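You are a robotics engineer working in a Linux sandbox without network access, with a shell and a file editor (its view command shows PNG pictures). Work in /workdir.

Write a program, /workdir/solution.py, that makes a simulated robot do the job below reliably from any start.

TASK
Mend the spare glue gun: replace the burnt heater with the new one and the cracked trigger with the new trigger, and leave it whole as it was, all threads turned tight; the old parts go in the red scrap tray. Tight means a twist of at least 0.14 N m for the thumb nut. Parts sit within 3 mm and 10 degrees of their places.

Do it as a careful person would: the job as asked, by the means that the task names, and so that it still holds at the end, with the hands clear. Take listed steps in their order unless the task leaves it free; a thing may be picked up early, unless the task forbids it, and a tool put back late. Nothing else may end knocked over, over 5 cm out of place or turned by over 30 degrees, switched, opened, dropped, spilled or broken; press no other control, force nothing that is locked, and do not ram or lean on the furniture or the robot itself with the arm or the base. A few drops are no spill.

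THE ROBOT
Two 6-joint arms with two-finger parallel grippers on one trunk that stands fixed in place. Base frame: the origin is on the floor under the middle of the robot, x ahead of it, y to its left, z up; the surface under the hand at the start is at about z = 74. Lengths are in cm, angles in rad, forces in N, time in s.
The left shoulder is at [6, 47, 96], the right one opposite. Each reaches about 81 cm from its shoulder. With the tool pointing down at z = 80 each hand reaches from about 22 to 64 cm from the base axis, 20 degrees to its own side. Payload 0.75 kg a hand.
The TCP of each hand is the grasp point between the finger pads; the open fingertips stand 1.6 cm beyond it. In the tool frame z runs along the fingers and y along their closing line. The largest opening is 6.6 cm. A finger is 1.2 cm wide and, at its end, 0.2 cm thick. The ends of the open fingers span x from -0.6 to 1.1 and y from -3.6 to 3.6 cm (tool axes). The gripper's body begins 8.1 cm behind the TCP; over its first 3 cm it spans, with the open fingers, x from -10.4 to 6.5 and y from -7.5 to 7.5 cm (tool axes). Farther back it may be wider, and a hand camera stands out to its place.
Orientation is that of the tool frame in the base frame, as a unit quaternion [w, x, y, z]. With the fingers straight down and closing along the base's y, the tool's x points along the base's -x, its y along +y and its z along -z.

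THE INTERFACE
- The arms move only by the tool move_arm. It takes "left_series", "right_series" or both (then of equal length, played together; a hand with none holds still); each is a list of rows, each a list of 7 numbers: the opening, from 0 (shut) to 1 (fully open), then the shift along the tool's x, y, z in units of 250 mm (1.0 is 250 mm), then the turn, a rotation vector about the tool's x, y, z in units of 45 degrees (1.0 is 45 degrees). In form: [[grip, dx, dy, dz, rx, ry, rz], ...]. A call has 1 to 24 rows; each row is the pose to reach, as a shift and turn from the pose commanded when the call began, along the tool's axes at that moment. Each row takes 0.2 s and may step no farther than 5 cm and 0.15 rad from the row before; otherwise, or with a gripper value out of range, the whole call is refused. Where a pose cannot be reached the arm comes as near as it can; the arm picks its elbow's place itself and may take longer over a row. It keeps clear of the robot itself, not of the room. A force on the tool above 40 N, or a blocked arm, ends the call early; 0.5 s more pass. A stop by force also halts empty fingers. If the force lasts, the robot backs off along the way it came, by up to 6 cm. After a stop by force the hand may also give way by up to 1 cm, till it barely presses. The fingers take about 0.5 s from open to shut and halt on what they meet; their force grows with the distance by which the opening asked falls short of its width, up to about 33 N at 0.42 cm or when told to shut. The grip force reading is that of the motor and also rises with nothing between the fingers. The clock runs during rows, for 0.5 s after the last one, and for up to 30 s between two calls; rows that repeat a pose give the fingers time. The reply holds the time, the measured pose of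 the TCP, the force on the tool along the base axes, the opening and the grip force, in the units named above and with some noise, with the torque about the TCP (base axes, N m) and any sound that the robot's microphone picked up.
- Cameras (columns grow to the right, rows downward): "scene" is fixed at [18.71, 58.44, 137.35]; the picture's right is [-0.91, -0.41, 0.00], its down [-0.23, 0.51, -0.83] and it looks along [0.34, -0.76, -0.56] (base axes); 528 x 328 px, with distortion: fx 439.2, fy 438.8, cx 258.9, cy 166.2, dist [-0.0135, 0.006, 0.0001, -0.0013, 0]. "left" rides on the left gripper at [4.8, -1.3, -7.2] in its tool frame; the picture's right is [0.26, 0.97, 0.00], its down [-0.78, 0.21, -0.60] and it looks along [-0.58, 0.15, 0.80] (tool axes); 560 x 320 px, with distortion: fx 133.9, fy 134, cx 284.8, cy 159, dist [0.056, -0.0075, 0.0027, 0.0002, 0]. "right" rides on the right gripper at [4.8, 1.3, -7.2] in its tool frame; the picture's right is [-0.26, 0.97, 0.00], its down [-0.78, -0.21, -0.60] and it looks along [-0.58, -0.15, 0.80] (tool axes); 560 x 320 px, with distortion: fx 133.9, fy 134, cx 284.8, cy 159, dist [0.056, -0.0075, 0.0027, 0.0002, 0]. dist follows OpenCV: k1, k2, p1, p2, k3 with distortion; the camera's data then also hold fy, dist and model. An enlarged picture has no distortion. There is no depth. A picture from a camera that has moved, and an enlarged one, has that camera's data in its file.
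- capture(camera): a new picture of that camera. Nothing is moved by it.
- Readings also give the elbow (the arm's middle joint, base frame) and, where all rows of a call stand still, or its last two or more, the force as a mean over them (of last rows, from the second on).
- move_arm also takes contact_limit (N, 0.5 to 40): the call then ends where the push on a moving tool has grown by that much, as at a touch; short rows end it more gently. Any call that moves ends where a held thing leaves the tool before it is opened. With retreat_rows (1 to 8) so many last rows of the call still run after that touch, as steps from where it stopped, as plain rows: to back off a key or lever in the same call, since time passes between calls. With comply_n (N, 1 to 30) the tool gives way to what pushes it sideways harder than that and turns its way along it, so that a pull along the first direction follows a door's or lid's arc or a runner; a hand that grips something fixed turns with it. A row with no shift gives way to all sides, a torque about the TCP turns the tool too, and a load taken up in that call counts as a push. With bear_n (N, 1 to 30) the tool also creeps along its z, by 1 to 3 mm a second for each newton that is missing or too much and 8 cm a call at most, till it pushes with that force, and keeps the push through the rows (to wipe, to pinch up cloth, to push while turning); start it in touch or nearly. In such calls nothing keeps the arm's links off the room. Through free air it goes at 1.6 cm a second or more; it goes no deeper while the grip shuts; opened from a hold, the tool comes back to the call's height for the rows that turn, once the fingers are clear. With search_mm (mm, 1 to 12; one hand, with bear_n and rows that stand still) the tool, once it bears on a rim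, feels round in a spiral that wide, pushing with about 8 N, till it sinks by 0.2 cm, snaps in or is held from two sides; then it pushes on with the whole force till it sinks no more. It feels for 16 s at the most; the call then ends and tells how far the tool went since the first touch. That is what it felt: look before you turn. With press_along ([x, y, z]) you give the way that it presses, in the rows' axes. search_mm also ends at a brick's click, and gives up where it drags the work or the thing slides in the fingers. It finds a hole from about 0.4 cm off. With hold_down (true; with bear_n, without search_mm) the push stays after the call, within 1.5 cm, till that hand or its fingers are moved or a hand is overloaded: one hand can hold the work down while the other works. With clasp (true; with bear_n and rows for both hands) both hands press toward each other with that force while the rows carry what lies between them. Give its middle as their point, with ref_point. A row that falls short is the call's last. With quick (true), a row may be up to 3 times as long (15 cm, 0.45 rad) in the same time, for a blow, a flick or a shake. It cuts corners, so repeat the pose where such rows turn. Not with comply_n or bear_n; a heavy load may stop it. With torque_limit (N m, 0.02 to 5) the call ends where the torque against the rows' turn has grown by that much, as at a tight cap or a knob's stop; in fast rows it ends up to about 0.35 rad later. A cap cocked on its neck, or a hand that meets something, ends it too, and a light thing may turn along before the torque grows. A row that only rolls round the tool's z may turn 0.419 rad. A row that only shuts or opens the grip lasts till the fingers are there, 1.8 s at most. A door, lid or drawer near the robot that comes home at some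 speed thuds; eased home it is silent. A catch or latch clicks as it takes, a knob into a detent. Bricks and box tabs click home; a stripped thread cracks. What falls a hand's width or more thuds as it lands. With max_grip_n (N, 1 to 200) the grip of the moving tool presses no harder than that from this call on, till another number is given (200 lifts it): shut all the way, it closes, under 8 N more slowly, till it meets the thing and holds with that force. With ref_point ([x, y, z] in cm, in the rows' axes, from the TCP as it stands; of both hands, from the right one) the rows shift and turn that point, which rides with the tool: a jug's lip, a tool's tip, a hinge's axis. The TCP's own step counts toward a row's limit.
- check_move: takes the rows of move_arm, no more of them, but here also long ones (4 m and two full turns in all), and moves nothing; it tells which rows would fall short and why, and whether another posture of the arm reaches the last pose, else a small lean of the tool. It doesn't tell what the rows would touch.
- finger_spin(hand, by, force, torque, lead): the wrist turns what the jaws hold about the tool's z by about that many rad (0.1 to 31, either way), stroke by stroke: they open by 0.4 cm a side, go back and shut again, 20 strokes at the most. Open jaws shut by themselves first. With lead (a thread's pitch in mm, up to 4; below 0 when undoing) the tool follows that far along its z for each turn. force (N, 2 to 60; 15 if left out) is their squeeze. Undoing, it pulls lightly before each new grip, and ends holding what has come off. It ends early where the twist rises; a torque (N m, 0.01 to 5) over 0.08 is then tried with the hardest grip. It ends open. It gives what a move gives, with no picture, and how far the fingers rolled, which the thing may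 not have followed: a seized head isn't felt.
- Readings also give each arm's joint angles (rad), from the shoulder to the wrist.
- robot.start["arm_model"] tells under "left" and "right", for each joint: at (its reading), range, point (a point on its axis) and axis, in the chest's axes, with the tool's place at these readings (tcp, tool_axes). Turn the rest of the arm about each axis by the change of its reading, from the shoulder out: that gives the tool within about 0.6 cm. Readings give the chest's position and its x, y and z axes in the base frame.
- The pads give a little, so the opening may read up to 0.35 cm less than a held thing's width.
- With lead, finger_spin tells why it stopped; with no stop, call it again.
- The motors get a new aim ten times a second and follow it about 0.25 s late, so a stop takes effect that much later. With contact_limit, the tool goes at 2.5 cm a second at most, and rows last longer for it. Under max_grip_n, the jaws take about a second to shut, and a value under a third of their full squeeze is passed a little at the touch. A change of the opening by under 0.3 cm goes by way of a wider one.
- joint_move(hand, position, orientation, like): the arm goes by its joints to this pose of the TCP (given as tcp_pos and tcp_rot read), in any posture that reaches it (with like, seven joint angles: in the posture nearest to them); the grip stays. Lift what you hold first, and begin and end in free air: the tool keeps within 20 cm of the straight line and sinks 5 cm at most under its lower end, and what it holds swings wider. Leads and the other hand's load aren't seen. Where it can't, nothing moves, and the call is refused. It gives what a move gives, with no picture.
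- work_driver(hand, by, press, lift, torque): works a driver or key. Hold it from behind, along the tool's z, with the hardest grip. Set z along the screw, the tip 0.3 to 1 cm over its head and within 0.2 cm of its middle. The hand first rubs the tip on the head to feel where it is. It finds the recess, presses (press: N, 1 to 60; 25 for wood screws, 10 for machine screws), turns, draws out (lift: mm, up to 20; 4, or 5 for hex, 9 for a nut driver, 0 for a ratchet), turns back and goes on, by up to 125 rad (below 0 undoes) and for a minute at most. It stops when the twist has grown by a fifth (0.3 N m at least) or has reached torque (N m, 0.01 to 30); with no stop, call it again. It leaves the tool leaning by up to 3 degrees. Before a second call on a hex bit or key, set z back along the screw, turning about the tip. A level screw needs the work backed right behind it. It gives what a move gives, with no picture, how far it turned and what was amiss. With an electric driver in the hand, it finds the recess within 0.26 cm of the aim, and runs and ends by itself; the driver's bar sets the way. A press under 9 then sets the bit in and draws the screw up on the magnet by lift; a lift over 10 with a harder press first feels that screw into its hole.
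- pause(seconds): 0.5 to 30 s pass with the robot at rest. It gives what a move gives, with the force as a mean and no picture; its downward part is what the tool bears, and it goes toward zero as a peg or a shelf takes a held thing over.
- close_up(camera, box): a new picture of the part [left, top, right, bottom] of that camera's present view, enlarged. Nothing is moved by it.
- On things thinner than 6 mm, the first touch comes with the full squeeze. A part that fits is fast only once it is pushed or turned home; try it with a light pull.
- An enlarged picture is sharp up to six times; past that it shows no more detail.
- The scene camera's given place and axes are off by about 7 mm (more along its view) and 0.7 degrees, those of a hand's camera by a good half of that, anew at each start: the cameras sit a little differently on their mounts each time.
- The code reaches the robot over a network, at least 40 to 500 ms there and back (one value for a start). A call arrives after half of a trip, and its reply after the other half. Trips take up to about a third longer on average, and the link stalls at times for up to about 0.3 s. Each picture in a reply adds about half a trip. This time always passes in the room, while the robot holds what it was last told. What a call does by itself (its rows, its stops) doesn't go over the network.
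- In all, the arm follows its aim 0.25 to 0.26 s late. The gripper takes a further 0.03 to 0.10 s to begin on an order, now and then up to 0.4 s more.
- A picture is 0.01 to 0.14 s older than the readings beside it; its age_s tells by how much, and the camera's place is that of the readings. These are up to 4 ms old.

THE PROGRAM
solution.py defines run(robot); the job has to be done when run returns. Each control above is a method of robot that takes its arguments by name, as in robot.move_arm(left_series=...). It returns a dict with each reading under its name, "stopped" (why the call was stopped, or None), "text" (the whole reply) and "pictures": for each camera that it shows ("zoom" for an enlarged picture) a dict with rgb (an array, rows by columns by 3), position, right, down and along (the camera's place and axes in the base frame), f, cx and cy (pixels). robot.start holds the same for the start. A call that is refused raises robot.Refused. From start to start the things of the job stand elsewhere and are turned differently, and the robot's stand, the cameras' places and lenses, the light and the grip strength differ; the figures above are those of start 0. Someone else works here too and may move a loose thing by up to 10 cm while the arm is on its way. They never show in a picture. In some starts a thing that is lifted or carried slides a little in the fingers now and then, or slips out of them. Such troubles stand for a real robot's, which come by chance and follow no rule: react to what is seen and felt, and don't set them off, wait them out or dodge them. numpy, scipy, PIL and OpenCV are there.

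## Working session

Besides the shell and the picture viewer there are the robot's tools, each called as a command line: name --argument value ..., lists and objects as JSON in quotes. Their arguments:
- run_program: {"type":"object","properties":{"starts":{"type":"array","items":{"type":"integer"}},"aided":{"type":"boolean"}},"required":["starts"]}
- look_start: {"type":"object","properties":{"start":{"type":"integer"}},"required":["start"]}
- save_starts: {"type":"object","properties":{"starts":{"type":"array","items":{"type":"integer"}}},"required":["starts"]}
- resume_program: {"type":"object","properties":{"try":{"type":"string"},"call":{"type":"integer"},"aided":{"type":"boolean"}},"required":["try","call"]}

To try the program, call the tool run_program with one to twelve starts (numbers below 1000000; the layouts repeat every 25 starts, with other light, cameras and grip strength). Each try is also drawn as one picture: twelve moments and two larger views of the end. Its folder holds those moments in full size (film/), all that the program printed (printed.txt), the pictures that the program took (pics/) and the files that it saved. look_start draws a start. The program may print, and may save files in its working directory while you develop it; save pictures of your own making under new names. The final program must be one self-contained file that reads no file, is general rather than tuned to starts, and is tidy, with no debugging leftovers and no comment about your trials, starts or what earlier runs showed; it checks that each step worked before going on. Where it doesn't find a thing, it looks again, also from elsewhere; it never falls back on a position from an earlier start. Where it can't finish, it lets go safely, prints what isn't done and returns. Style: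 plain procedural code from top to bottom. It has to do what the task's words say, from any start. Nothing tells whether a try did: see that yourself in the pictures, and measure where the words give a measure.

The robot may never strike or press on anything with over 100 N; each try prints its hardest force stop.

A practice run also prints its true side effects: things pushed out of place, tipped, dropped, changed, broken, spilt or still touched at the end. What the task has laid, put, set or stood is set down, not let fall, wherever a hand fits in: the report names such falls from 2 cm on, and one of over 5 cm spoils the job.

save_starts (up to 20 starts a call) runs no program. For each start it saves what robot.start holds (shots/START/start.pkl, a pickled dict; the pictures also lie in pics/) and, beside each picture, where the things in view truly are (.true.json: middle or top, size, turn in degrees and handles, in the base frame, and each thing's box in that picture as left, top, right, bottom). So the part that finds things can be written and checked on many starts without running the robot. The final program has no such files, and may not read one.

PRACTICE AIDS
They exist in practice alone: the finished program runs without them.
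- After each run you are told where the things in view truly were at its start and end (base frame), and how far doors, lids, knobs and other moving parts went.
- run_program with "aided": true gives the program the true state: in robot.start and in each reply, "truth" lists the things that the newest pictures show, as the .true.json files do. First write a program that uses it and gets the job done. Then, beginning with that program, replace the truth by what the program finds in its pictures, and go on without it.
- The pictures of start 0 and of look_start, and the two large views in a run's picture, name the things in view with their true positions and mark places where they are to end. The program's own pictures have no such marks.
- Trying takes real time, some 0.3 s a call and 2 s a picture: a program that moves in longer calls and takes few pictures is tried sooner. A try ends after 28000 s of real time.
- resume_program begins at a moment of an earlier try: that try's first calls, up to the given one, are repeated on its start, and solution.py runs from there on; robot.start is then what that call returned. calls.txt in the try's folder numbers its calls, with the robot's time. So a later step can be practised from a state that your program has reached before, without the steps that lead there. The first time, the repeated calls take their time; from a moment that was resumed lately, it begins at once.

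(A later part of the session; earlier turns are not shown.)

```bash
cd /workdir && cat src/d_arm.py
```

```text
# ---------------------------------------------------------------- arms

JOINTS = [0, 1, 3, 4, 5, 6]
FULL_OPENING = 6.64
DOWN = np.diag([-1.0, 1.0, -1.0])
# Friction: by how much each joint's aim must lead it (rad) to turn it down and up its range, and the least turn worth asking for.
LEAD = np.array([[-0.002, -0.041, -0.013, -0.002, -0.008, -0.005], [0.002, -0.008, 0.005, 0.002, 0.002, 0.005]])
LEAST_TURN = np.array([0.0005, 0.0007, 0.0025, 0.0015, 0.0015, 0.004])


class Trouble(Exception):
    """A step that could not be done."""


class Setback(Exception):
    """A try that went wrong and may be repeated."""


def square(axes):
    u, _, v = np.linalg.svd(np.array(axes, float).T)
    return u @ v


def new_hand(robot, name):
    """All that is known of one hand. Its joints and its pose are the readings, corrected by what the pictures show."""
    model, chest = robot.start["arm_model"][name], pose(robot.start["chest position"], square(robot.start["chest axes"]))
    hand = {"robot": robot, "name": name, "side": 1 if name == "left" else -1, "lead": LEAD.copy(), "grip": 1.0, "sent grip": 1.0,
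            "zero": np.array(model["at"])[JOINTS], "range": np.array(model["range"])[JOINTS],
            "axes": unit(np.array(model["axis"])[JOINTS]) @ chest[:3, :3].T, "points": apply(chest, np.array(model["point"])[JOINTS]),
            "home": chest @ pose(model["tcp"], square(model["tool_axes"])), "way": np.zeros(6),
            "offsets": np.zeros(6), "base": np.eye(4), "trued": False, "resting": False, "holds": None}
    note(hand, robot.start)
    hand["aim"] = hand["read"]
    hand["lens"] = robot.start["pictures"][name]
    hand["mount"] = hand["given mount"] = inv(hand["read"]) @ camera_pose(hand["lens"])
    return hand


def camera_pose(pic):
    return pose(pic["position"], square([pic["right"], pic["down"], pic["along"]]))


def locate(hand, read):
    q = inverse(hand, hand["base"] @ read, hand["angles"])
    hand["read"], hand["joints"] = read, (hand["angles"] if q is None else q) + hand["offsets"]
    hand["at"] = forward(hand, hand["joints"])[0]


def note(hand, reply):
    name = hand["name"]
    w, x, y, z = reply[name + "_tcp_rot"]
    hand["angles"] = np.array(reply[name + "_joint angles"])[JOINTS]
    hand["opening"] = reply[name + "_opening"]
    locate(hand, pose(reply[name + "_tcp_pos"], Rotation.from_quat([x, y, z, w]).as_matrix()))
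    if reply["stopped"]:
        hand["aim"] = hand["read"]
    thing = hand["holds"]
    if thing:
        thing["pose"] = hand["at"] @ thing["held"]
        if hand["opening"] < 0.55 * thing["width"] or "left the tool" in (reply["stopped"] or ""):
            hand["holds"], thing["lost"] = None, True
            raise Setback("the %s slipped out of the fingers" % thing["name"])
    return reply


def forward(hand, q):
    """The tool's pose at these joint angles, and its rates of change with them."""
    M, lines = hand["base"], []
    for axis, point, turn in zip(hand["axes"], hand["points"], q - hand["zero"]):
        lines.append((M[:3, :3] @ axis, M[:3, :3] @ point + M[:3, 3]))
        M = M @ about(point, rot(axis * turn))
    M = M @ hand["home"]
    axes, points = np.array(lines).transpose(1, 0, 2)
    return M, np.c_[np.cross(axes, M[:3, 3] - points), axes].T


def ways(turns, share=1.0):
    return np.sign(turns) * (np.abs(turns) > share * LEAST_TURN)


def aim_for(hand, q, way):
    """The pose to command so that the joints, turning these ways (-1, 0 or 1), come to rest at q."""
    low, high = hand["lead"]
    return inv(hand["base"]) @ forward(hand, q - hand["offsets"] + (high + low) / 2 + way * (high - low) / 2)[0]


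def inverse(hand, target, q):
    """The joint angles near q that reach a pose, or None."""
    for _ in range(25):
        M, J = forward(hand, q)
        miss = np.r_[target[:3, 3] - M[:3, 3], rotvec(target[:3, :3] @ M[:3, :3].T)]
        if np.abs(miss).max() < 1e-4:
            return q
        step = np.linalg.lstsq(J, miss, rcond=None)[0]
        q = q + step * min(1.0, 0.6 / np.abs(step).max())
        q[2] = max(q[2], 0.25)
    return None


def turn_between(a, b, axis):
    """The turn about an axis that takes a toward b."""
    across = axis[[1, 2, 0]] * a[[2, 0, 1]] - axis[[2, 0, 1]] * a[[1, 2, 0]]
    return np.arctan2(across @ b, a @ b - (a @ axis) * (b @ axis))


def posture(hand, target):
    """The usual joint angles (elbow up, forearm unrolled) for a pose, or None where it is out of reach."""
    axes, (shoulder, elbow, wrist) = hand["axes"], hand["points"][[1, 2, 4]]
    change = inv(hand["base"]) @ target @ inv(hand["home"])
    upper, fore, reach = elbow - shoulder, wrist - elbow, apply(change, wrist) - shoulder
    bend = (reach @ reach - upper @ upper - fore @ fore) / (2 * norm(upper) * norm(fore))
    if abs(bend) > 0.98:
        return None
    turns = np.zeros(6)
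    turns[0] = turn_between(upper + fore, reach, axes[0])
    bent = turn_between(upper, fore, axes[2])
    turns[2] = np.sign(bent) * np.arccos(bend) - bent
    swing, bending = rot(axes[0] * turns[0]), rot(axes[2] * turns[2])
    turns[1] = turn_between(upper + bending @ fore, swing.T @ reach, axes[1])
    rest = (swing @ rot(axes[1] * turns[1]) @ bending).T @ change[:3, :3]
    bent = turn_between(axes[3], axes[5], axes[4])
    turns[4] = np.sign(bent) * np.arccos(np.clip(axes[3] @ rest @ axes[5], -1, 1)) - bent
    bending = rot(axes[4] * turns[4])
    turns[3] = turn_between(bending @ axes[5], rest @ axes[5], axes[3])
    turns[5] = turn_between(axes[4], (rot(axes[3] * turns[3]) @ bending).T @ rest @ axes[4], axes[5])
    return (hand["zero"] + turns + np.pi) % (2 * np.pi) - np.pi


def margin(hand, target):
    """How far (rad) the joints are from the ends of their useful ranges at a pose; below 0 if out of reach."""
    q = posture(hand, target)
    if q is None:
        return -1.0
    (low, high), q = hand["range"].T, q - hand["offsets"]
    return min((high - q).min() - 0.05, (q - low).min() - 0.05, (q[2] - 0.45) / 2, (q[4] - 0.3) / 2, 1.3 - abs(q[3]))


def between(A, B, share):
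    return pose(A[:3, 3] + share * (B[:3, 3] - A[:3, 3]), A[:3, :3] @ rot(share * rotvec(inv(A) @ B)))


def play(hand, aims, **options):
    """Sends a list of aims, one a row. Returns the last reply."""
    last = hand["aim"]
    steps, hand["sent grip"] = [last] if hand["grip"] != hand["sent grip"] or not aims else [], hand["grip"]
    for aim in aims:
        D = inv(last) @ aim
        only_rolls = norm(D[:3, 3]) + norm(D[:2, 2]) < 1e-6
        count = int(max(norm(D[:3, 3]) / 4.8, norm(rotvec(D)) / (0.41 if only_rolls else 0.145))) + 1
        steps += [between(last, aim, (k + 1) / count) for k in range(count)]
        last = aim
    for first in range(0, len(steps), 24):
        shifts = [inv(hand["aim"]) @ aim for aim in steps[first:first + 24]]
        rows = [[float(v) for v in (hand["grip"], *D[:3, 3] / 25, *rotvec(D) / (np.pi / 4))] for D in shifts]
        hand["aim"] = steps[first:first + 24][-1]
        reply = note(hand, hand["robot"].move_arm(**{hand["name"] + "_series": rows}, **options))
        if reply["stopped"]:
            break
    return reply


def follow(hand, poses, bearing_down=False, **options):
    """Moves the tool through poses, each joint's aim leading it by its friction. Bearing down, the shoulder never lifts."""
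    path = [hand["joints"]]
    for M in poses:
        path.append(inverse(hand, M, path[-1]))
        if path[-1] is None:
            raise Setback("a place is out of the %s hand's reach" % hand["name"])
    aims = []
    for before, q in zip(path, path[1:]):
        way = ways(q - before, 1 / len(poses))
        way[1] = max(way[1], 0.5) if bearing_down else way[1]
        if not aims and way[1] != hand["way"][1]:
            aims.append(aim_for(hand, before, 0.8 * way))
        aims.append(aim_for(hand, q, way))
    reply = play(hand, aims + aims[-1:], **options)
    hand["way"] = way
    return reply


def move(hand, target, step=3.0, **options):
    """Moves the tool in a straight line to a pose."""
    D = inv(hand["at"]) @ target
    count = int(max(norm(D[:3, 3]) / step, norm(rotvec(D)) / 0.13)) + 1
    return follow(hand, [between(hand["at"], target, (k + 1) / count) for k in range(count)], **options)


def learn(hand, goal, gain=0.6):
    """Corrects the leads by what the joints fell short in a move through free air."""
    change = np.clip(gain * (goal - hand["joints"]), -0.008, 0.008) * np.abs(hand["way"])
    hand["lead"] = hand["lead"] + change * [np.where(hand["way"] < 0, 1, 0.3), np.where(hand["way"] > 0, 1, 0.3)]
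    middle, half = hand["lead"].mean(0), np.clip(np.diff(hand["lead"], axis=0)[0], 0.4 * (LEAD[1] - LEAD[0]), 2.5 * (LEAD[1] - LEAD[0])) / 2
    hand["lead"] = np.array([middle - half, middle + half])


def aim_joints(hand, q, way):
    aim = aim_for(hand, q, way)
    like = np.insert(inverse(hand, hand["base"] @ aim, q - hand["offsets"]), 2, 0)
    x, y, z, w = Rotation.from_matrix(aim[:3, :3]).as_quat()
    hand["way"] = way
    try:
        reply = hand["robot"].joint_move(hand=hand["name"], position=aim[:3, 3].tolist(), orientation=[w, x, y, z], like=like.tolist())
    except hand["robot"].Refused:
        return play(hand, [aim, aim])
    hand["aim"] = aim
    return note(hand, reply)


def glide(hand, target, free=True, straight=False):
    """A short, exact move. A straight one first takes up the joints' friction; a free one teaches it."""
    goal = inverse(hand, target, hand["joints"])
    if goal is None:
        raise Setback("a place is out of the %s hand's reach" % hand["name"])
    way = ways(goal - hand["joints"])
    if straight and way[1] != hand["way"][1]:
        aim_joints(hand, hand["joints"], 0.8 * way)
    reply = aim_joints(hand, goal, way)
    if free and not reply["stopped"]:
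        learn(hand, goal)
    return reply


def reach_pose(hand, target, tolerance=0.06, tries=3):
    """Glides through free air until the readings show the pose."""
    for _ in range(tries):
        if glide(hand, target)["stopped"]:
            return False
        miss = target[:3, 3] - hand["at"][:3, 3]
        if norm(miss[:2]) < tolerance and abs(miss[2]) < 1.5 * tolerance:
            break
    return True


def lowest(hand, M):
    """The height of the lowest point of the fingertips and of what they hold, with the tool at M."""
    tips = level(rect(-0.2, 0.9, -hand["opening"] / 2, hand["opening"] / 2), TIP)
    points = np.vstack([tips, apply(hand["holds"]["held"], hand["holds"]["dots"])]) if hand["holds"] else tips
    return apply(M, points)[:, 2].min()


def at_height(hand, M, height):
    """The pose M, raised if need be so that nothing of the hand or its load is below a height."""
    return raised(M, max(0.0, height - lowest(hand, M)))


def travel(hand, target):
    """Goes to a pose through free air, the joints turning evenly and the lowest point rising or sinking evenly."""
    goal = posture(hand, target)
    goal = None if goal is None else inverse(hand, target, goal)
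    if goal is None:
        raise Setback("a place is out of the %s hand's reach" % hand["name"])
    start, aims = hand["joints"].copy(), []
    heights = lowest(hand, hand["at"]), lowest(hand, target)
    roll = np.degrees(goal[5] - start[5] - goal[0] + start[0])
    if abs(roll) > 30 and abs(start[5] + np.radians(roll)) < 3.0 and tilt_of(hand["at"]) > (178 if hand["holds"] else 168):
        count = int(abs(roll) / 23) + 1
        aims = [hand["aim"] @ flat(yaw=roll * (k + 1) / count) for k in range(count)]
        start[5] += np.radians(roll)
    D = inv(forward(hand, start)[0]) @ target
    count = int(max(norm(D[:3, 3]) / 4.0, norm(rotvec(D)) / 0.125, abs(goal[5] - start[5]) / 0.3)) + 1
    before = start
    for share in np.arange(1, count + 1) / count:
        q = start + (goal - start) * share
        M = forward(hand, q)[0]
        levelled = inverse(hand, raised(M, heights[0] + share * (heights[1] - heights[0]) - lowest(hand, M)), q)
        q = q if levelled is None else levelled
        way, before = ways(q - before, 1 / count), q
        aims.append(aim_for(hand, q, way))
    reply = play(hand, aims + aims[-1:])
    hand["way"] = way
    if reply["stopped"]:
        raise Setback("the %s hand was stopped on its way" % hand["name"])
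    learn(hand, goal, 0.2)


def ask_opening(hand, width):
    """The fingers go to this opening before the next move."""
    hand["grip"] = float(np.clip(width / FULL_OPENING, 0, 1))


def set_opening(hand, width, **options):
    ask_opening(hand, width)
    return play(hand, [], **options)


def tool_down(yaw, lean=0.0, toward=0.0):
    """The tool's axes, pointing down with the camera on the side opposite to yaw, and leaning in a direction (degrees)."""
    a = np.radians(toward)
    return rot(np.radians(lean) * np.array([np.sin(a), -np.cos(a), 0])) @ rot([0, 0, np.radians(yaw)]) @ DOWN


def distance(hand, point):
    return norm(np.asarray(point)[:2] - hand["points"][1, :2])


def bearing(hand, point):
    d = np.asarray(point)[:2] - hand["points"][1, :2]
    return np.degrees(np.arctan2(d[1], d[0]))


# ---------------------------------------------------------------- hand cameras

def finger_triangles(opening):
    return np.vstack([moved(FINGER_BULK, pose((0, s * opening / 2, 0), np.diag([1, s, 1.0])))["tris"] for s in (1, -1)])


def placed(hand, pic):
    """Adds to a picture of a hand camera where the tool, the camera and the fingers are."""
    locate(hand, camera_pose(pic) @ inv(hand["given mount"]))
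    pic["tool"], pic["pose"] = hand["at"], hand["at"] @ hand["mount"]
    pic["fingers"] = apply(inv(hand["mount"]), finger_triangles(hand["opening"]))
    return pic


def close_view(hand, points):
    """An enlarged picture that just holds these points."""
    height, width = hand["lens"]["rgb"].shape[:2]
    uv = pixels(hand["lens"], apply(inv(hand["at"] @ hand["mount"]), points))
    low, high = np.clip(uv.min(0), 0, (width, height)), np.clip(uv.max(0), 0, (width, height))
    half = np.array([width, height]) / 2 * np.clip(((high - low) / (width, height)).max(), 1 / 6, 0.7)
    middle = np.clip((low + high) / 2, half, (width, height) - half)
    box = [int(round(v)) for v in (*(middle - half), *(middle + half))]
    return placed(hand, hand["robot"].close_up(camera=hand["name"], box=box)["pictures"]["zoom"])


def around(point, radius):
    return np.asarray(point) + radius * np.vstack([np.eye(3), -np.eye(3)])


def find_mount(hand):
    """Finds where the camera truly sits, from the open fingers in its picture."""
    pair = join(*[moved(FINGER, pose((0, s * hand["opening"] / 2, 0), np.diag([1, s, 1.0]))) for s in (1, -1)])
    pic = close_view(hand, apply(hand["at"], [(x, y, z) for x in (-1.5, 1.5) for y in (-4.6, 4.6) for z in (0, 2.4)]))
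    pic["fingers"] = pic["fingers"][:0]
    tries = [fit([pic], pair, pic["tool"] @ pose((0, 0, z)), (0.6, 0.6, 0.6, 0.3, 0.3, 0.3), span=1.2, reach=16) for z in (-0.3, 0.4, 1.1)]
    tool, score = max(tries, key=lambda t: t[1])
    if score > 0.55:
        hand["mount"] = inv(tool) @ pic["pose"]
    return score > 0.55


def true_up(hand, views, guess):
    """Finds the joints' offsets and the camera's place from views (joint angles, pose in the camera's axes) of one level thing.

    Returns the thing's pose and how far the views still disagree (cm)."""
    def misses(x):
        thing, mount = inv(flat(*x[12:])), nudged(np.eye(4), x[6:12]) @ hand["mount"]
        gaps = [thing @ forward(hand, q + x[:6])[0] @ mount @ seen for q, seen in views]
        gaps = [np.r_[D[:3, 3] / 0.04, rotvec(D) / 0.003] for D in gaps]
        return np.r_[np.concatenate(gaps), x[:6] / [0.002, 0.05, 0.05, 0.05, 0.05, 0.05], x[6:12] / [0.05, 0.03, 0.15, 0.005, 0.005, 0.005]]

    result = least_squares(misses, np.r_[np.zeros(12), guess[:3, 3], yaw_of(guess)], x_scale="jac", loss="soft_l1", f_scale=2.0)
    hand["offsets"] = hand["offsets"] + result.x[:6]
    hand["mount"] = nudged(np.eye(4), result.x[6:12]) @ hand["mount"]
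    locate(hand, hand["read"])
    return flat(*result.x[12:]), 0.04 * np.sqrt(np.mean(result.fun[:6 * len(views)] ** 2))
```

```bash
cd /workdir && cat src/f_carry.py src/h_job.py
```

```text
# ---------------------------------------------------------------- planning a carry

LEANS = (0, 8, -8, 15, -15, 21, -21, 26, -26, 31, -31)
SPARE = 1.3


def grips_on(thing):
    """The poses that the tool may take on a thing, in the thing's axes, each with what speaks against it."""
    grips = []
    for number, yaw in enumerate(thing["headings"]):
        for lean in LEANS:
            tips = np.add(thing["grip"], (0, 0, 0.4 * abs(np.sin(np.radians(lean)))))
            grips.append((pose(tips, tool_down(yaw, lean, yaw)) @ pose((-PAD, 0, -TIP)), 1.5 * number if thing["kind"] == "trigger" else 0))
    return grips


def obstacles(job, *but):
    return np.vstack([apply(thing["pose"], thing["dots"]) for thing in known(job, *but)])


def clearance(job, tool, width, opening, dots):
    """How far the fingers, between two openings, and the gripper's body stay from the dots and the bench."""
    x, y, z = apply(inv(tool), dots).T
    up, y = np.clip(TIP - z, 0, 5.6), np.abs(y)
    fingers = np.max([z - TIP, -0.16 - 0.36 * up - x, x - 0.84 - 0.2 * up, width / 2 - y, y - opening / 2 - 0.18 - 0.42 * up], 0)
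    body = np.max([z + 8.1, -10.4 - x, x - 6.5, y - 7.5], 0)
    camera = np.max([z + 6.8, 2.5 - x, x - 7.2, y - 3.5], 0)
    corners = apply(tool, [(-10.4, 0, -8.1), (6.5, 7.5, -8.1), (6.5, -7.5, -8.1), (7.2, 0, -6.8)])
    return min(fingers.min(), body.min() - 0.4, camera.min() - 0.4, corners[:, 2].min() - job["floor"] - 0.6)


def strain(hand, job, tool, width, dots):
    """What speaks against a hand's gripping at this pose; None if it can't."""
    lean = 180 - tilt_of(tool)
    room = min(margin(hand, tool), margin(hand, raised(tool, 4.5))) if lean < 40 else -1
    if room < 0:
        return None
    gap = clearance(job, tool, width, width + SPARE, dots)
    if gap < 0.08:
        return None
    behind = apply(inv(job["gun"]["pose"]) @ tool, level(rect(-10.4, 7.2, -7.5, 7.5), -8.1))
    over_leaflet = np.maximum(behind[:, 1] - 0.7 * behind[:, 2] - 16, 0) * (np.abs(behind[:, 0]) < 30)
    return (lean / 18) ** 2 + 8 * max(0.08 - room, 0) + 2 * max(0.25 - gap, 0) + 2 * over_leaflet.max()


def holds_at(job, thing, M, choices, dots):
    """Those of the choices (cost, hand, grip) that work with the thing at pose M, cheapest first."""
    found = [(strain(hand, job, M @ grip, thing["width"], dots), cost, hand, grip) for cost, hand, grip in choices]
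    return sorted([(more + cost, hand, grip) for more, cost, hand, grip in found if more is not None], key=lambda hold: hold[0])


def free_places(job, thing, anchor, room, gap, near, step=2.0):
    """Places (cost, anchor, pose in its axes) within a room where the thing would lie a gap clear of all else, nearest first."""
    (x, y, z), half = room
    others = apply(inv(anchor["pose"]), obstacles(job, thing, *([anchor] if anchor["kind"] == "tray" else [])))
    tree, dots = cKDTree(others[:, :2]), thing["dots"][np.unique(np.round(thing["dots"][:, :2] / 0.8), axis=0, return_index=True)[1]]
    middle = np.r_[middle_of(thing, np.eye(4))[:2], 0]
    spots = np.array([(x + a * step, y + b * step, z) for a in range(-int(half[0] / step), int(half[0] / step) + 1)
                      for b in range(-int(half[1] / step), int(half[1] / step) + 1)])
    places = []
    for yaw in range(0, 360, 30):
        turned = flat(yaw=yaw) @ pose(-middle)
        points = spots[:, None] + apply(turned, dots)
        fits = (np.abs(points[..., :2] - (x, y)) < half).all((1, 2)) & (apply(anchor["pose"], points)[..., 0].min(1) > 24)
        gaps = tree.query(points[fits][..., :2], distance_upper_bound=gap + 1.5)[0].min(1, initial=gap + 1.5)
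        places += [(0.1 * norm(apply(anchor["pose"], spot)[:2] - near[:2]) + 0.5 * (gap + 1.5 - g), anchor, pose(spot) @ turned)
                   for spot, g in zip(spots[fits], gaps) if g > gap]
    return sorted(places, key=lambda place: place[0])


def on_board(job, thing, near):
    return free_places(job, thing, job["gun"], BOARD_ROOM, 2.2, near)


def best_place(job, thing, holds, places, dots, onward=None):
    """The cheapest (cost, hand, grip, place) among the holds and the places, or None. onward: choices of which one has to work there too."""
    best = None
    for place in places:
        M = place[1]["pose"] @ place[2]
        useful = [hold for hold in holds if distance(hold[1], M[:3, 3]) < 75 and (best is None or hold[0] + place[0] < best[0])]
        if best is not None and holds[0][0] + place[0] >= best[0] - 0.3:
            break
        there = holds_at(job, thing, M, useful[:10], dots)
        next_holds = [(0,)] if onward is None or not there else holds_at(job, thing, M, onward[:10], dots)
        if there and next_holds:
            cost = there[0][0] + place[0] + next_holds[0][0] - (onward[0][0] if onward else 0)
            if best is None or cost < best[0]:
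                best = (cost, *there[0][1:], place)
    return best


def plan(job, thing, places):
    """The hand, the grip and the place for the thing's next carry, and whether that is one of the places or a stop on the way."""
    dots = obstacles(job, thing)
    choices = [(cost + 1.5 * hand["resting"] + 1.5 * (not hand["trued"]), hand, grip) for hand in job["hands"] for grip, cost in grips_on(thing)]
    holder = [hand for hand in job["hands"] if hand["holds"] is thing]
    holds = [(0, holder[0], inv(thing["held"]))] if holder else holds_at(job, thing, thing["pose"], choices, dots)
    if not holds:
        raise Trouble("no hand gets a grip on the %s" % thing["name"])
    best = best_place(job, thing, holds, places, dots) or best_place(job, thing, holds[10:], places[:60], dots)
    if best:
        return (*best[1:], True)
    for _, anchor, seat in places[::len(places) // 40 + 1]:
        onward = holds_at(job, thing, anchor["pose"] @ seat, choices, dots)
        near = (thing["pose"][:3, 3] + (anchor["pose"] @ seat)[:3, 3]) / 2
        best = onward and best_place(job, thing, holds, on_board(job, thing, near), dots, onward)
        if best:
            return (*best[1:], False)
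    raise Trouble("the hands can't take the %s to its place" % thing["name"])


# ---------------------------------------------------------------- picking up and putting down

IN_PLACE = (0.3, 0.3, 0.1, 0.1, 0.1, 0.5)
IN_GUN = (0.2, 0.2, 0.15, 2, 2, 3)


def view_of(hand, *items):
    """A close picture of things (thing, pose), large ones only as far as they lie near the fingertips."""
    points = np.vstack([apply(M, thing["dots"][::5]) for thing, M in items])
    points = points[norm((points - apply(hand["at"], (0, 0, TIP)))[:, :2], axis=1) < 8]
    tips = apply(hand["at"], (0, 0, TIP))
    return close_view(hand, np.vstack([points, around(tips - (0, 0, 1), 2.5)]))


def see_gun(hand, job, pic):
    gun = job["gun"]
    score = refit(job, [pic], gun, IN_PLACE, 0.4, 1)
    if score < SEEN:
        score = refit(job, [pic], gun, IN_PLACE, 2.0, 8)
    return score


def see_thing(hand, job, thing):
    """Corrects the pose of a thing that lies under the hand. Returns whether it was seen there."""
    pic = view_of(hand, (thing, thing["pose"]))
    if thing["on"] is job["gun"]:
        gun_score = see_gun(hand, job, pic)
        score = gun_score if thing["kind"] == "cover" else refit(job, [pic], thing, IN_GUN)
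    else:
        score = refit(job, [pic], thing, ON_BENCH if tilt_of(thing["pose"]) < 3 else IN_GUN, 0.8, 6)
    print("   see", thing["name"], dv(job, thing), round(score, 2))  # DEV
    return score > SEEN


def see_load(hand, job, pic):
    """Corrects where the held thing sits in the fingers. Returns whether it was seen there."""
    thing = hand["holds"]
    shape, others = outside_of(job, thing)
    guess = pic["tool"] @ thing["held"]
    M, score = fit([pic], shape, guess, (0.1, 0.1, 0.03, 0.4, 0.4, 1.5), others=others)
    tries = [fit([pic], shape, guess, (0.5, 0.5, 0.3, 6, 6, 6), others=others, reach=20)]
    if max(score, tries[0][1]) < 0.9 * thing["best score"]:
        for turn in (-25, -12, 0, 12, 25):
            swung = pic["tool"] @ about((PAD, 0, TIP - 0.4), rot([0, np.radians(turn), 0])) @ thing["held"]
            tries.append(fit([pic], shape, swung, (0.5, 0.5, 0.5, 8, 8, 8), 1.0, 4, others, 20))
    loose = max(tries, key=lambda t: t[1])
    print("   load", ps(inv(guess) @ M), round(score, 2), "loose", ps(inv(guess) @ loose[0]), round(loose[1], 2))  # DEV
    if loose[1] > score + 0.05:
        M, score = loose
    if score > SEEN:
        thing["held"], thing["pose"], thing["best score"] = inv(pic["tool"]) @ M, M, score
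    return score > SEEN


def take_hold(hand, thing, width):
    """Notes that the shut fingers have a thing of this width between them."""
    if not width - 0.5 < hand["opening"] < width + 0.3:
        raise Setback("the fingers didn't close on the %s" % thing["name"])
    thing["held"], thing["best score"], thing["gripped"] = inv(hand["at"]) @ thing["pose"], 0.6, hand["opening"]
    hand["holds"], thing["on"] = thing, None


def lift_out(hand, job, entry):
    """Lifts the load straight up, gently as long as it is in a seat, and on to the height for carrying."""
    start = hand["at"]
    for height in np.arange(0.35, entry + 0.5, 0.5) if entry else ():
        glide(hand, raised(start, height), free=False, straight=True)
    glide(hand, at_height(hand, raised(start, entry + 0.5), job["floor"] + CARRY), straight=not entry)


def pick(hand, job, thing, grip):
    top = apply(thing["pose"], thing["dots"])[:, 2].max()
    entry = thing["entry"] if thing["on"] is job["gun"] else 0
    ask_opening(hand, thing["width"] + SPARE)
    rise(hand, job)
    travel(hand, at_height(hand, thing["pose"] @ grip, job["floor"] + CARRY + 0.4))
    glide(hand, at_height(hand, thing["pose"] @ grip, top + 1.2))
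    if not see_thing(hand, job, thing):
        thing["lost"] = True
        raise Setback("the %s isn't where it was" % thing["name"])
    tool = thing["pose"] @ grip
    reach_pose(hand, at_height(hand, tool, top + 0.3), 0.1, 2)
    glide(hand, tool, free=False, straight=True)
    miss = hand["at"][:3, 3] - tool[:3, 3]
    if miss[2] > 0.12:
        glide(hand, raised(tool, -0.1), free=False)
    if hand["at"][2, 3] - tool[2, 3] > 0.3:
        raise Setback("the fingers met something over the %s" % thing["name"])
    aim_joints(hand, hand["joints"], np.zeros(6))
    set_opening(hand, 0, max_grip_n=job["squeeze"])
    print("   gripped", thing["name"], hand["opening"], miss.round(2), (hand["at"] - tool)[:3, 3].round(2))  # DEV
    sideways = (inv(hand["at"]) @ tool)[1, 3]
    thing["pose"] = pose(-sideways * hand["at"][:3, 1]) @ thing["pose"]
    take_hold(hand, thing, thing["width"])
    lift_out(hand, job, entry)


def let_go(hand, width):
    hand["holds"] = None
    set_opening(hand, width + SPARE)


def put(hand, job, thing, place):
    """Sets the held thing down at a place, or into its seat in the gun."""
    _, anchor, seat = place
    snug = anchor is job["gun"] and seat[2, 3] > 0.1
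    entry = thing["entry"] if snug else 0.3

    def tool():
        return anchor["pose"] @ seat @ inv(thing["held"])

    rise(hand, job, CARRY)
    travel(hand, at_height(hand, raised(tool(), entry + 0.5), job["floor"] + CARRY))
    for height in (None, entry + 0.3) if snug else (None,):
        if height:
            reach_pose(hand, raised(tool(), height), 0.1, 2)
        pic = view_of(hand, (thing, thing["pose"]), (anchor, anchor["pose"]) if snug else (thing, anchor["pose"] @ seat))
        if snug and thing["kind"] != "cover":
            score = see_gun(hand, job, pic)
            print("   gun", ps(anchor["pose"]), round(score, 2))  # DEV
        if not see_load(hand, job, pic):
            raise Setback("the %s doesn't show in the fingers" % thing["name"])
        if strain(hand, job, tool(), thing["width"], obstacles(job, thing)) is None:
            raise Setback("the %s has shifted in the fingers" % thing["name"])
    if anchor["kind"] == "tray":
        before = anchor["pose"]
        if refit(job, [close_view(hand, apply(before, anchor["dots"][::20]))], anchor, ON_BENCH, 1.0, 4) < SEEN:
            anchor["lost"] = True
            raise Setback("the tray isn't where it was")
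    goal = tool()
    reach_pose(hand, raised(goal, entry + 0.2), 0.04 if snug else 0.2, 4 if snug else 1)
    trace = [(hand["at"] - raised(goal, entry + 0.2))[:3, 3].round(2)]  # DEV
    for height in [*np.arange(entry - 0.25, 0.1, -0.5), -0.15]:
        glide(hand, raised(goal, height), free=False, straight=True)
        trace.append((hand["at"] - raised(goal, height))[:3, 3].round(2))  # DEV
        if hand["at"][2, 3] - goal[2, 3] - height > 0.45:
            break
    print("   put", thing["name"], *trace)  # DEV
    if snug and hand["at"][2, 3] - goal[2, 3] > 0.3:
        lift_out(hand, job, entry)
        raise Setback("the %s didn't go into its seat" % thing["name"])
    let_go(hand, thing["width"])
    thing["pose"], thing["on"] = anchor["pose"] @ seat, anchor if snug or anchor["kind"] == "tray" else None
    top = apply(thing["pose"], thing["dots"])[:, 2].max()
    glide(hand, at_height(hand, hand["at"], top + 1.2), straight=True)
    if not see_thing(hand, job, thing):
        thing["lost"] = True
        raise Setback("the %s doesn't lie where it was put" % thing["name"])


def bring(job, thing, places):
    """Takes a thing to one of the places that places() lists, by way of a stop on the board if need be."""
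    for _ in range(5):
        hand = None
        try:
            if thing["lost"]:
                find(job, thing)
            hand, grip, place, arrives = plan(job, thing, places())
            print("  plan", thing["name"], hand["name"], ps(thing["pose"] @ grip), ps(place[1]["pose"] @ place[2]), arrives, job_clock(job))  # DEV
            take_turn(hand, job)
            if hand["holds"] is None:
                pick(hand, job, thing, grip)
            put(hand, job, thing, place)
            if arrives:
                return
        except Setback as setback:
            print("Again:", setback)
            if hand and hand["holds"] is None:
                set_opening(hand, thing["width"] + SPARE)
    raise Trouble("the %s didn't get to its place" % thing["name"])
# ---------------------------------------------------------------- the job

def seats_for(job, thing, seat):
    return [(0, job["gun"], seat @ flat(yaw=turn)) for turn in thing["turns"]]


def park(job, thing):
    near = apply(job["gun"]["pose"], (-4, -12, 0) if thing["kind"] == "cover" else (10, 2, 0))
    bring(job, thing, lambda: on_board(job, thing, near))


def scrap(job, thing, tray):
    def places():
        if tray["lost"]:
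            find(job, tray)
        inside = free_places(job, thing, tray, TRAY_ROOM, 0.7, thing["pose"][:3, 3], 0.7)
        return sorted([(cost * 0.2 - 0.6 * norm(middle_of(thing, seat)[:2]), anchor, seat) for cost, anchor, seat in inside], key=lambda place: place[0])

    bring(job, thing, places)


def link_seat(job, trigger, feeder):
    """The link's pose in the gun, with its eyes on the pins of the trigger and the feeder as they stand."""
    a, b = apply(inv(job["gun"]["pose"]), [apply(trigger["pose"], (*TRIGGER_PIN, 1.8)), apply(feeder["pose"], (0, 0, 1.8))])
    return flat(*(a + b)[:2] / 2, SEATS["link"][2, 3], np.degrees(np.arctan2(*(b - a)[1::-1])))
```

```bash
cd /workdir && cat src/a_geom.py src/b_fit.py src/c_shapes.py
```

```text
import cv2
import numpy as np
from scipy.optimize import least_squares
from scipy.spatial import cKDTree
from scipy.spatial.transform import Rotation

# ---------------------------------------------------------------- poses (4 x 4 matrices, cm)

inv = np.linalg.inv
norm = np.linalg.norm


def pose(p=(0, 0, 0), R=np.eye(3)):
    M = np.eye(4)
    M[:3, :3], M[:3, 3] = R, p
    return M


def rot(v):
    return cv2.Rodrigues(np.asarray(v, float))[0]


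def rotvec(R):
    return Rotation.from_matrix(R[:3, :3]).as_rotvec()


def flat(x=0.0, y=0.0, z=0.0, yaw=0.0):
    """A level pose; yaw is in degrees."""
    return pose((x, y, z), rot([0, 0, np.radians(yaw)]))


def yaw_of(M):
    return np.degrees(np.arctan2(M[1, 0] - M[0, 1], M[0, 0] + M[1, 1]))


def tilt_of(M):
    return np.degrees(np.arccos(np.clip(M[2, 2], -1, 1)))


def wrap(degrees):
    return (degrees + 180) % 360 - 180


def apply(M, points):
    return np.asarray(points, float) @ M[:3, :3].T + M[:3, 3]


def unit(v):
    return v / np.maximum(norm(v, axis=-1, keepdims=True), 1e-12)


def heading(degrees):
    return np.array([np.cos(np.radians(degrees)), np.sin(np.radians(degrees)), 0])


def raised(M, height):
    return pose((0, 0, height)) @ M


def about(point, R):
    """The turn R about a point."""
    point = np.asarray(point, float)
    return pose(point - R @ point, R)


# ---------------------------------------------------------------- shapes made of edges and faces

def ring(r, x=0.0, y=0.0, n=24):
    a = np.arange(n) * 2 * np.pi / n
    return np.c_[x + r * np.cos(a), y + r * np.sin(a)]


def arc(r, x, y, first, last, n):
    a = np.radians(np.linspace(first, last, n))
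    return np.c_[x + r * np.cos(a), y + r * np.sin(a)]


def rect(x0, x1, y0, y1):
    return np.array([[x0, y0], [x1, y0], [x1, y1], [x0, y1]], float)


def level(outline, z):
    return np.c_[np.asarray(outline, float), np.full(len(outline), float(z))]


def cross2(a, b):
    return a[..., 0] * b[..., 1] - a[..., 1] * b[..., 0]


def triangles_of(outline):
    """Index triples that tile an anticlockwise outline."""
    left, out = list(range(len(outline))), []
    while len(left) > 3:
        for k in range(len(left)):
            ear = [left[k - 1], left[k], left[(k + 1) % len(left)]]
            t, rest = outline[ear], outline[[i for i in left if i not in ear]]
            inside = np.all([cross2(t[(j + 1) % 3] - t[j], rest - t[j]) > 1e-9 for j in range(3)], 0)
            if cross2(t[1] - t[0], t[2] - t[1]) >= 0 and not inside.any():
                break
        out.append(ear)
        left.pop(k)
    return out + [left]


def loft(*levels, skip=()):
    """A solid through anticlockwise outlines, lowest first. The outlines in skip give no edges.

    An edge row holds both ends, the normals of its two faces and whether it is sharp;
    an edge that is not sharp shows only where it lies on the silhouette."""
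    P = np.array(levels, float)
    Q = np.roll(P, -1, 1)
    n = P.shape[1]
    side = unit(np.cross(Q[1:] - P[:-1], P[1:] - Q[:-1]))
    faces = np.concatenate([np.tile([0, 0, -1.0], (1, n, 1)), side, np.tile([0, 0, 1.0], (1, n, 1))])
    keep = [k for k in range(len(P)) if k not in skip]
    rims = np.concatenate([P, Q, faces[:-1], faces[1:]], 2)[keep].reshape(-1, 12)
    ribs = np.concatenate([P[:-1], P[1:], np.roll(side, 1, 1), side], 2).reshape(-1, 12)
    edges = np.vstack([rims, ribs])
    edges = np.c_[edges, (edges[:, 6:9] * edges[:, 9:12]).sum(1) < 0.8]
    tris = [np.stack([P[:-1], Q[:-1], Q[1:]], 2).reshape(-1, 3, 3), np.stack([P[:-1], Q[1:], P[1:]], 2).reshape(-1, 3, 3),
            P[-1][triangles_of(P[-1, :, :2])], P[0][triangles_of(P[0, :, :2])][:, ::-1]]
    return {"edges": edges, "tris": np.vstack(tris)}


def prism(outline, z0, z1, skip=()):
    return loft(level(outline, z0), level(outline, z1), skip=skip)


def lathe(profile, x=0.0, y=0.0, n=24, skip=()):
    return loft(*[level(ring(r, x, y, n), z) for r, z in profile], skip=skip)


def wall(line, thickness, height):
    """A wall to the left of an open line."""
    n = unit(np.diff(line, axis=0))[:, ::-1] * [-1, 1]
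    a, b = np.vstack([n[:1], n]), np.vstack([n, n[-1:]])
    inner = line + thickness * (a + b) / (1 + (a * b).sum(1, keepdims=True))
    return prism(np.vstack([line, inner[::-1]]), 0, height, skip=(0,))


def mark(outline, z):
    """A closed line on a level face."""
    P = level(outline, z)
    return {"edges": np.c_[P, np.roll(P, -1, 0), np.tile([0, 0, 1, 0, 0, 1, 1], (len(P), 1))], "tris": np.zeros((0, 3, 3))}


def moved(shape, M):
    e, R = shape["edges"], M[:3, :3]
    edges = np.c_[apply(M, e[:, :3]), apply(M, e[:, 3:6]), e[:, 6:9] @ R.T, e[:, 9:12] @ R.T, e[:, 12]]
    tris = apply(M, shape["tris"])
    return {"edges": edges, "tris": tris if np.linalg.det(R) > 0 else tris[:, ::-1]}


def join(*shapes):
    return {key: np.vstack([s[key] for s in shapes]) for key in ("edges", "tris")}


def bulk(shape):
    """A shape that only hides others."""
    return {"edges": shape["edges"][:0], "tris": shape["tris"]}


def dots_on(shape, spacing):
    """Points all over a shape's faces."""
    points = []
    for a, b, c in shape["tris"]:
        n = int(max(norm(b - a), norm(c - a), norm(c - b)) / spacing) + 1
        u, v = np.array([(i, j) for i in range(n + 1) for j in range(n + 1 - i)]).T[:, :, None] / n
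        points.append(a + u * (b - a) + v * (c - a))
    points = np.vstack(points)
    points = points[np.argsort(-points[:, 2], kind="stable")]
    return points[np.unique(np.round(points / spacing), axis=0, return_index=True)[1]]


# ---------------------------------------------------------------- fitting shapes to pictures

def pixels(pic, points):
    """Where points, given in the camera's axes, lie in a picture."""
    depth = np.maximum(points[..., 2], 0.05)
    x, y = points[..., 0] / depth, points[..., 1] / depth
    if "dist" in pic:
        k1, k2, p1, p2, k3 = pic["dist"]
        r = np.minimum(x * x + y * y, 6.0)
        s = 1 + k1 * r + k2 * r * r + k3 * r ** 3
        x, y = x * s + 2 * p1 * x * y + p2 * (r + 2 * x * x), y * s + p1 * (r + 2 * y * y) + 2 * p2 * x * y
    return np.stack([pic["f"] * x + pic["cx"], pic.get("fy", pic["f"]) * y + pic["cy"]], -1)


def in_picture(pic, uv, margin=3):
    h, w = pic["rgb"].shape[:2]
    return (uv[..., 0] > margin) & (uv[..., 0] < w - 1 - margin) & (uv[..., 1] > margin) & (uv[..., 1] < h - 1 - margin)


def sample(image, uv):
    uv = uv.astype(np.float32)
    return cv2.remap(image, uv[..., 0], uv[..., 1], cv2.INTER_LINEAR, borderMode=cv2.BORDER_REPLICATE)


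def tones(pic):
    """The picture as lightness, red against green, and yellow against blue."""
    if "tones" not in pic:
        rgb = cv2.GaussianBlur(pic["rgb"].astype(np.float32), (0, 0), 0.7)
        r, g, b = np.moveaxis(np.sqrt(rgb / 255 + 0.02), 2, 0)
        pic["tones"] = np.dstack([(r + g + b) / 3, 1.5 * (r - g), 0.5 * (r + g) - b])
    return pic["tones"]


def slopes(pic, stride):
    """How the tones change to the right and downward over so many pixels."""
    if ("slopes", stride) not in pic:
        smooth = cv2.GaussianBlur(tones(pic), (0, 0), 0.45 * stride)
        pic["slopes", stride] = [cv2.Sobel(smooth, cv2.CV_32F, *d) * (0.3 * stride) for d in ((1, 0), (0, 1))]
    return pic["slopes", stride]


def hidden(points, tris, slack=0.04):
    """Which points (camera's axes) lie behind one of the triangles."""
    a, b, c = tris[:, 0], tris[:, 1], tris[:, 2]
    normal = unit(np.cross(b - a, c - a))
    offset = (normal * a).sum(1)
    front = offset < -1e-6
    a, b, c, normal, offset = a[front], b[front], c[front], normal[front], offset[front]
    rays = points.astype(np.float32)
    covered = rays @ normal.T.astype(np.float32) < (offset - slack).astype(np.float32)
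    for p, q in ((a, b), (b, c), (c, a)):
        covered &= rays @ unit(np.cross(q, p)).T.astype(np.float32) >= 0
    return covered.any(1)


def edge_samples(pic, shape, M, blockers=(), spacing=5.0):
    """The visible edge points of a shape at pose M (camera's axes), as edge numbers and shares of their lengths."""
    e = moved(shape, M)["edges"]
    middle = (e[:, :3] + e[:, 3:6]) / 2
    f1, f2 = -(e[:, 6:9] * unit(middle)).sum(1), -(e[:, 9:12] * unit(middle)).sum(1)
    shows = np.where(e[:, 12] > 0, np.maximum(f1, f2) > 0.02, f1 * f2 < 0) & (np.minimum(e[:, 2], e[:, 5]) > 0.5)
    length = np.minimum(norm(pixels(pic, e[:, :3]) - pixels(pic, e[:, 3:6]), axis=1), 1500) * shows
    count = np.diff(np.r_[0, np.round(np.cumsum(length) / spacing)]).astype(int)
    index = np.repeat(np.arange(len(e)), count)
    share = (np.arange(len(index)) - np.repeat(np.cumsum(count) - count, count) + 0.5) / count[index]
    points = e[index, :3] + share[:, None] * (e[index, 3:6] - e[index, :3])
    seen = in_picture(pic, pixels(pic, points))
    index, share, points = index[seen], share[seen], points[seen]
    outward = unit(e[index, 6:9] + e[index, 9:12])
    seen = ~hidden(points + 0.015 * outward, np.vstack([apply(M, shape["tris"]), *blockers]))
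    return index[seen], share[seen]


def edge_points(shape, index, share):
    e = shape["edges"][index]
    return e[:, :3] + share[:, None] * (e[:, 3:6] - e[:, :3]), unit(e[:, 3:6] - e[:, :3])


def edge_normals(pic, M, points, along):
    uv = pixels(pic, apply(M, points))
    tangent = unit(pixels(pic, apply(M, points + 0.01 * along)) - uv)
    return uv, tangent[:, ::-1] * [-1, 1]


def edge_strength(pic, uv, normal, reach):
    """How sharply the picture changes across each edge point, at half-pixel steps to either side."""
    steps = np.arange(-2 * reach - 4, 2 * reach + 5) / 2
    line = uv[:, None] + steps[None, :, None] * normal[:, None]
    tangent = normal[:, None, ::-1] * [1, -1]
    profile = sum(sample(tones(pic), line + k * tangent) for k in (-2, -1, 0, 1, 2)) / 5
    slope = profile[:, 4:] - profile[:, :-4]
    return norm(slope, axis=2) * in_picture(pic, line[:, 2:-2], 1), steps[2:-2]


def edge_peaks(pic, uv, normal, reach, most=4):
    """The places and weights of the strongest picture edges across each edge point."""
    strength, steps = edge_strength(pic, uv, normal, reach)
    before, here, after = strength[:, :-2], strength[:, 1:-1], strength[:, 2:]
    peak = np.where((here > before) & (here >= after) & (before > 0) & (after > 0), here, 0)
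    place = steps[1:-1] + 0.25 * (before - after) / np.minimum(before - 2 * here + after, -1e-9)
    best = np.argsort(-peak, 1)[:, :most]
    peak, place = np.take_along_axis(peak, best, 1), np.take_along_axis(place, best, 1)
    weight = np.clip((peak - 0.008) / 0.04, 0, 1)
    return np.where(weight > 0, place, 99.0), weight


def nearest_peak(place, weight, shift, width):
    """For edge points that have shifted: the miss to the likeliest peak, and its robust weight."""
    miss = place - shift[:, None]
    vote = weight * np.exp(-0.5 * (miss / width) ** 2)
    best = vote.argmax(1)
    rows = np.arange(len(best))
    return miss[rows, best], vote[rows, best]


def nudged(M, x):
    return M @ pose(x[:3], rot(x[3:]))


def slid(pic, M, points, along, span, turn):
    """The level shift and turn of the frame M (camera's axes) that lays the edge points best on picture edges, and how well."""
    centre = points.mean(0)
    scale = pic["f"] / max(apply(M, centre)[2], 1.0)
    stride = max(round(span * scale / 9), 2)
    gx, gy = slopes(pic, stride)
    step = stride / scale
    grid = np.arange(-int(span / step), int(span / step) + 1) * step
    shifts = np.array([(x, y) for x in grid for y in grid])
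    size = np.percentile(norm(points - centre, axis=1), 90)
    count = int(min(np.radians(turn) * size / step, 12))
    best = (np.eye(4), -1)
    for angle in np.arange(-count, count + 1) * np.radians(turn) / max(count, 1):
        turned = about(centre, rot([0, 0, angle]))
        uv, normal = edge_normals(pic, M, apply(turned, points), along @ turned[:3, :3].T)
        dx, dy = [(pixels(pic, apply(M @ pose(d) @ turned, points)) - uv) * 10 for d in ((0.1, 0, 0), (0, 0.1, 0))]
        at = uv + shifts[:, :1, None] * dx + shifts[:, 1:, None] * dy
        normal = normal.astype(np.float32)
        across = norm(sample(gx, at) * normal[:, :1] + sample(gy, at) * normal[:, 1:], axis=2)
        score = (across / (across + 0.08) * in_picture(pic, at)).mean(1) * (1 - 0.08 * (shifts ** 2).sum(1) / span ** 2)
        if score.max() > best[1]:
            best = (pose((*shifts[score.argmax()], 0)) @ turned, score.max())
    return best


def rough_fit(pic, shape, M, span, turn, blockers, most=250):
    """The best pose within a level shift of span (cm) and turn (degrees) of M, and how well it suits."""
    V = inv(pic["pose"])
    points, along = edge_points(shape, *edge_samples(pic, shape, V @ M, blockers))
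    if len(points) < 12:
        return M, 0.0
    every = len(points) // most + 1
    shift, score = slid(pic, V, apply(M, points[::every]), along[::every] @ M[:3, :3].T, span, turn)
    return shift @ M, score


def blockers_in(pic, others):
    return [pic["fingers"]] + [apply(inv(pic["pose"]) @ M, shape["tris"]) for shape, M in others]


def fit(pics, shape, guess, spread, span=0.0, turn=0.0, others=(), reach=9):
    """The pose of a shape that suits the pictures best, and how well (0 to 1).

    spread: how far the guess may be off along and about its own axes (cm, degrees).
    span, turn: the range of a first level search. others: (shape, pose) pairs that may hide it."""
    sigma = np.r_[spread[:3], np.radians(spread[3:])]
    views, blockers = [inv(pic["pose"]) for pic in pics], [blockers_in(pic, others) for pic in pics]
    if span:
        guess = rough_fit(pics[0], shape, guess, span, turn, blockers[0])[0]
    M = guess
    for stage, (reach, width) in enumerate(((reach, 0.4 * reach), (5, 2.0), (3, 1.2), (3, 0.9))):
        if stage in (0, 2):
            seen = [edge_points(shape, *edge_samples(pic, shape, V @ M, b, 4.0)) for pic, V, b in zip(pics, views, blockers)]
            if sum(len(points) for points, _ in seen) < 12:
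                return guess, 0.0
        rows = []
        for pic, V, (points, along) in zip(pics, views, seen):
            if len(points):
                uv, normal = edge_normals(pic, V @ M, points, along)
                rates = [((pixels(pic, apply(V @ nudged(M, d), points)) - uv) * normal).sum(1) for d in np.eye(6) * 1e-5]
                rows.append((np.array(rates).T * 1e5, *edge_peaks(pic, uv, normal, reach)))
        J, place, weight = [np.vstack(column) for column in zip(*rows)]
        back = inv(M) @ guess
        back, x = np.r_[back[:3, 3], rotvec(back)], np.zeros(6)
        for k in range(8):
            miss, vote = nearest_peak(place, weight, J @ x, width * (1.6 if k < 3 else 1))
            trust = vote / (4 * width ** 2)
            x += np.linalg.solve(J.T @ (J * trust[:, None]) + np.diag(sigma ** -2), J.T @ (trust * miss) + (back - x) / sigma ** 2)
        M = nudged(M, x)
    return M, float(vote.mean())


# ---------------------------------------------------------------- the things' shapes (cm)
# The gun's own axes: x toward its rear, y toward its top, z up from the board.

TIP = 1.6
PAD = 0.34
FINGER = loft(level([(-2.16, 0.55), (1.93, 0.55), (1.98, 2.51), (-2.16, 2.51)], -4.0), level(rect(-0.155, 0.835, 0, 0.18), TIP), skip=(0,))
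FINGER_BULK = join(loft(level([(-2.26, 0.48), (2.02, 0.48), (2.07, 2.6), (-2.26, 2.6)], -4.0), level(rect(-0.21, 0.89, -0.05, 0.24), TIP + 0.05)),
                   moved(lathe([(0.85, 0.5), (0.85, 2.6)], 2.44, 4.75, n=12), pose(R=rot([-np.pi / 2, 0, 0]))))

OUTLINE = np.array([(-7.99, 4.06), (-5.96, 2.85), (-1.92, 2.85), (-0.94, 1.13), (2.1, 1.12), (3.64, -6.47), (4.46, -7.17), (7.44, -6.77),
                    (7.96, -5.85), (6.1, 2.8), (6.85, 2.85), (7.25, 3.55), (7.25, 6.3), (6.44, 7.08), (-5.96, 7.05), (-7.99, 5.83)])
STUDS = np.array([(0.75, 6.15), (5.45, -4.45)])
STUD = lathe([(0.25, 1.3), (0.25, 3.65), (0.17, 3.8)], n=16, skip=(0, 1))
BODY = join(prism(OUTLINE, 0, 0.3, skip=(1,)), wall(OUTLINE[:4], 0.31, 1.3), wall(np.vstack([(1.72, 1.13), OUTLINE[4:]]), 0.31, 1.3),
            *[join(lathe([(0.5, 0.3), (0.5, 1.3)], *stud, n=16, skip=(0,)), moved(STUD, pose((*stud, 0)))) for stud in STUDS])
COVER = join(prism(OUTLINE, 0, 1.6, skip=(0,)), mark(rect(-5.8, -0.93, 4.04, 5.9), 1.61), *[mark(ring(0.32, *stud), 1.61) for stud in STUDS])
NUT = join(lathe([(1.0, 0), (1.0, 1.15)], n=32, skip=(0,)), mark(ring(0.25), 1.15))
GUN = join(BODY, moved(COVER, pose((0, 0, 1.3))), *[moved(NUT, pose((*stud, 2.92))) for stud in STUDS])
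FEEDER = prism(rect(-1.31, 1.31, -0.91, 0.91), 0, 1.32, skip=(0,))
LINK = join(prism(np.vstack([arc(0.65, 1.6, 0, -125, 125, 17), arc(0.65, -1.6, 0, 55, 305, 17)]), 0, 0.7),
            mark(ring(0.29, 1.6), 0.7), mark(ring(0.29, -1.6), 0.7))
TRIGGER_PIN = (1.7, 0.3)
TRIGGER = join(prism(np.vstack([arc(0.85, 0, 0, 42, 338, 22), arc(0.45, *TRIGGER_PIN, -80, 100, 9)]), 0, 1.42), mark(ring(0.33), 1.42),
               prism([(0.74, -0.79), (-0.77, -0.77), (-1.28, -5.03), (-0.92, -5.36), (-0.06, -5.06)], 0, 1.42),
               lathe([(0.21, 1.42), (0.21, 1.75), (0.13, 2.0)], *TRIGGER_PIN, n=12, skip=(0, 1)))
HEATER_AXIS = pose((0, 0, 1), rot([0, np.pi / 2, 0]))
HEATER = join(prism(rect(-1.82, 1.82, -0.99, 0.99), 0.04, 1.96), moved(lathe([(0.7, 1.82), (0.7, 3.52)]), HEATER_AXIS),
              moved(lathe([(0.15, -5.87), (0.5, -4.65), (0.5, -1.82)], skip=(1,)), HEATER_AXIS))
TRAY_RIM = np.vstack([(6.5, 0.02), arc(1, 5.5, 5.25, 0, 90, 4), arc(1, -5.5, 5.25, 90, 180, 4), arc(1, -5.5, -5.25, 180, 270, 4),
                      arc(1, 5.5, -5.25, 270, 360, 4), (6.5, 0)])
TRAY = join(wall(TRAY_RIM, 0.24, 2.5), bulk(prism(rect(-6, 6, -5.7, 5.7), 0, 0.4)))

# Flat room to put things down: its middle and half its size, in the gun's and in the tray's axes.
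BOARD_ROOM = ((-0.8, -2.75, 0), (35.5, 14.5))
TRAY_ROOM = ((0, 0, 0.4), (5.4, 5.1))

# A kind of thing. colour and spot: what to look for, and where on it. turns, rolls: those about its z and x that leave it alike.
# grip: where the fingertips' middle goes, with the headings that the tool may take there and the width between the pads.
# entry: how far it has to be lifted to come clear of its seat in the gun.
KINDS = {
    "body": {"shape": BODY, "colour": "green", "spot": (1.7, 2.2, 2.9), "area": 100},
    "feeder": {"shape": FEEDER},
    "tray": {"shape": TRAY, "colour": "red", "spot": (0, 0, 1.5), "area": 160, "turns": (0, 180)},
    "cover": {"shape": COVER, "colour": "green", "spot": (1.7, 2.2, 1.6), "area": 90,
              "grip": (4.4, -0.5, 0.7), "headings": (101.5, -78.5), "width": 4.3, "entry": 2.55},
    "nut": {"shape": NUT, "colour": "brass", "spot": (0, 0, 0.9), "area": 3.5, "turns": range(0, 360, 30), "rolls": (0, 180),
            "grip": (0, 0, 0.35), "headings": range(0, 360, 30), "width": 2.0, "entry": 0.45},
    "link": {"shape": LINK, "colour": "dark", "spot": (0, 0, 0.6), "area": 5, "turns": (0, 180), "rolls": (0, 180),
             "grip": (0, 0, 0.13), "headings": (0, 180), "width": 1.1, "entry": 0.55},
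    "heater": {"shape": HEATER, "colour": "red", "spot": (2.7, 0, 1.2), "area": 2.4, "rolls": (0, 90, 180, 270),
               "grip": (-0.1, 0, 1.17), "headings": (0, 180), "width": 2.0, "entry": 1.0},
    "trigger": {"shape": TRIGGER, "colour": "orange", "spot": (0, -1.8, 1.1), "area": 10,
                "grip": (-0.25, -2.3, 0.5), "headings": (-99, 81), "width": 1.42, "entry": 1.5},
}

# Where the parts sit in the gun.
NUT_TIGHT, NUT_FREE = 2.92, 3.42
SEATS = {"cover": flat(z=1.3), "feeder": flat(4.25, 4.95, 0.33), "link": flat(3.2, 3.75, 1.82, 49), "heater": flat(-3.96, 4.95, 0.3),
         "trigger": flat(0.45, 2.25, 0.35, 0.5)}
```

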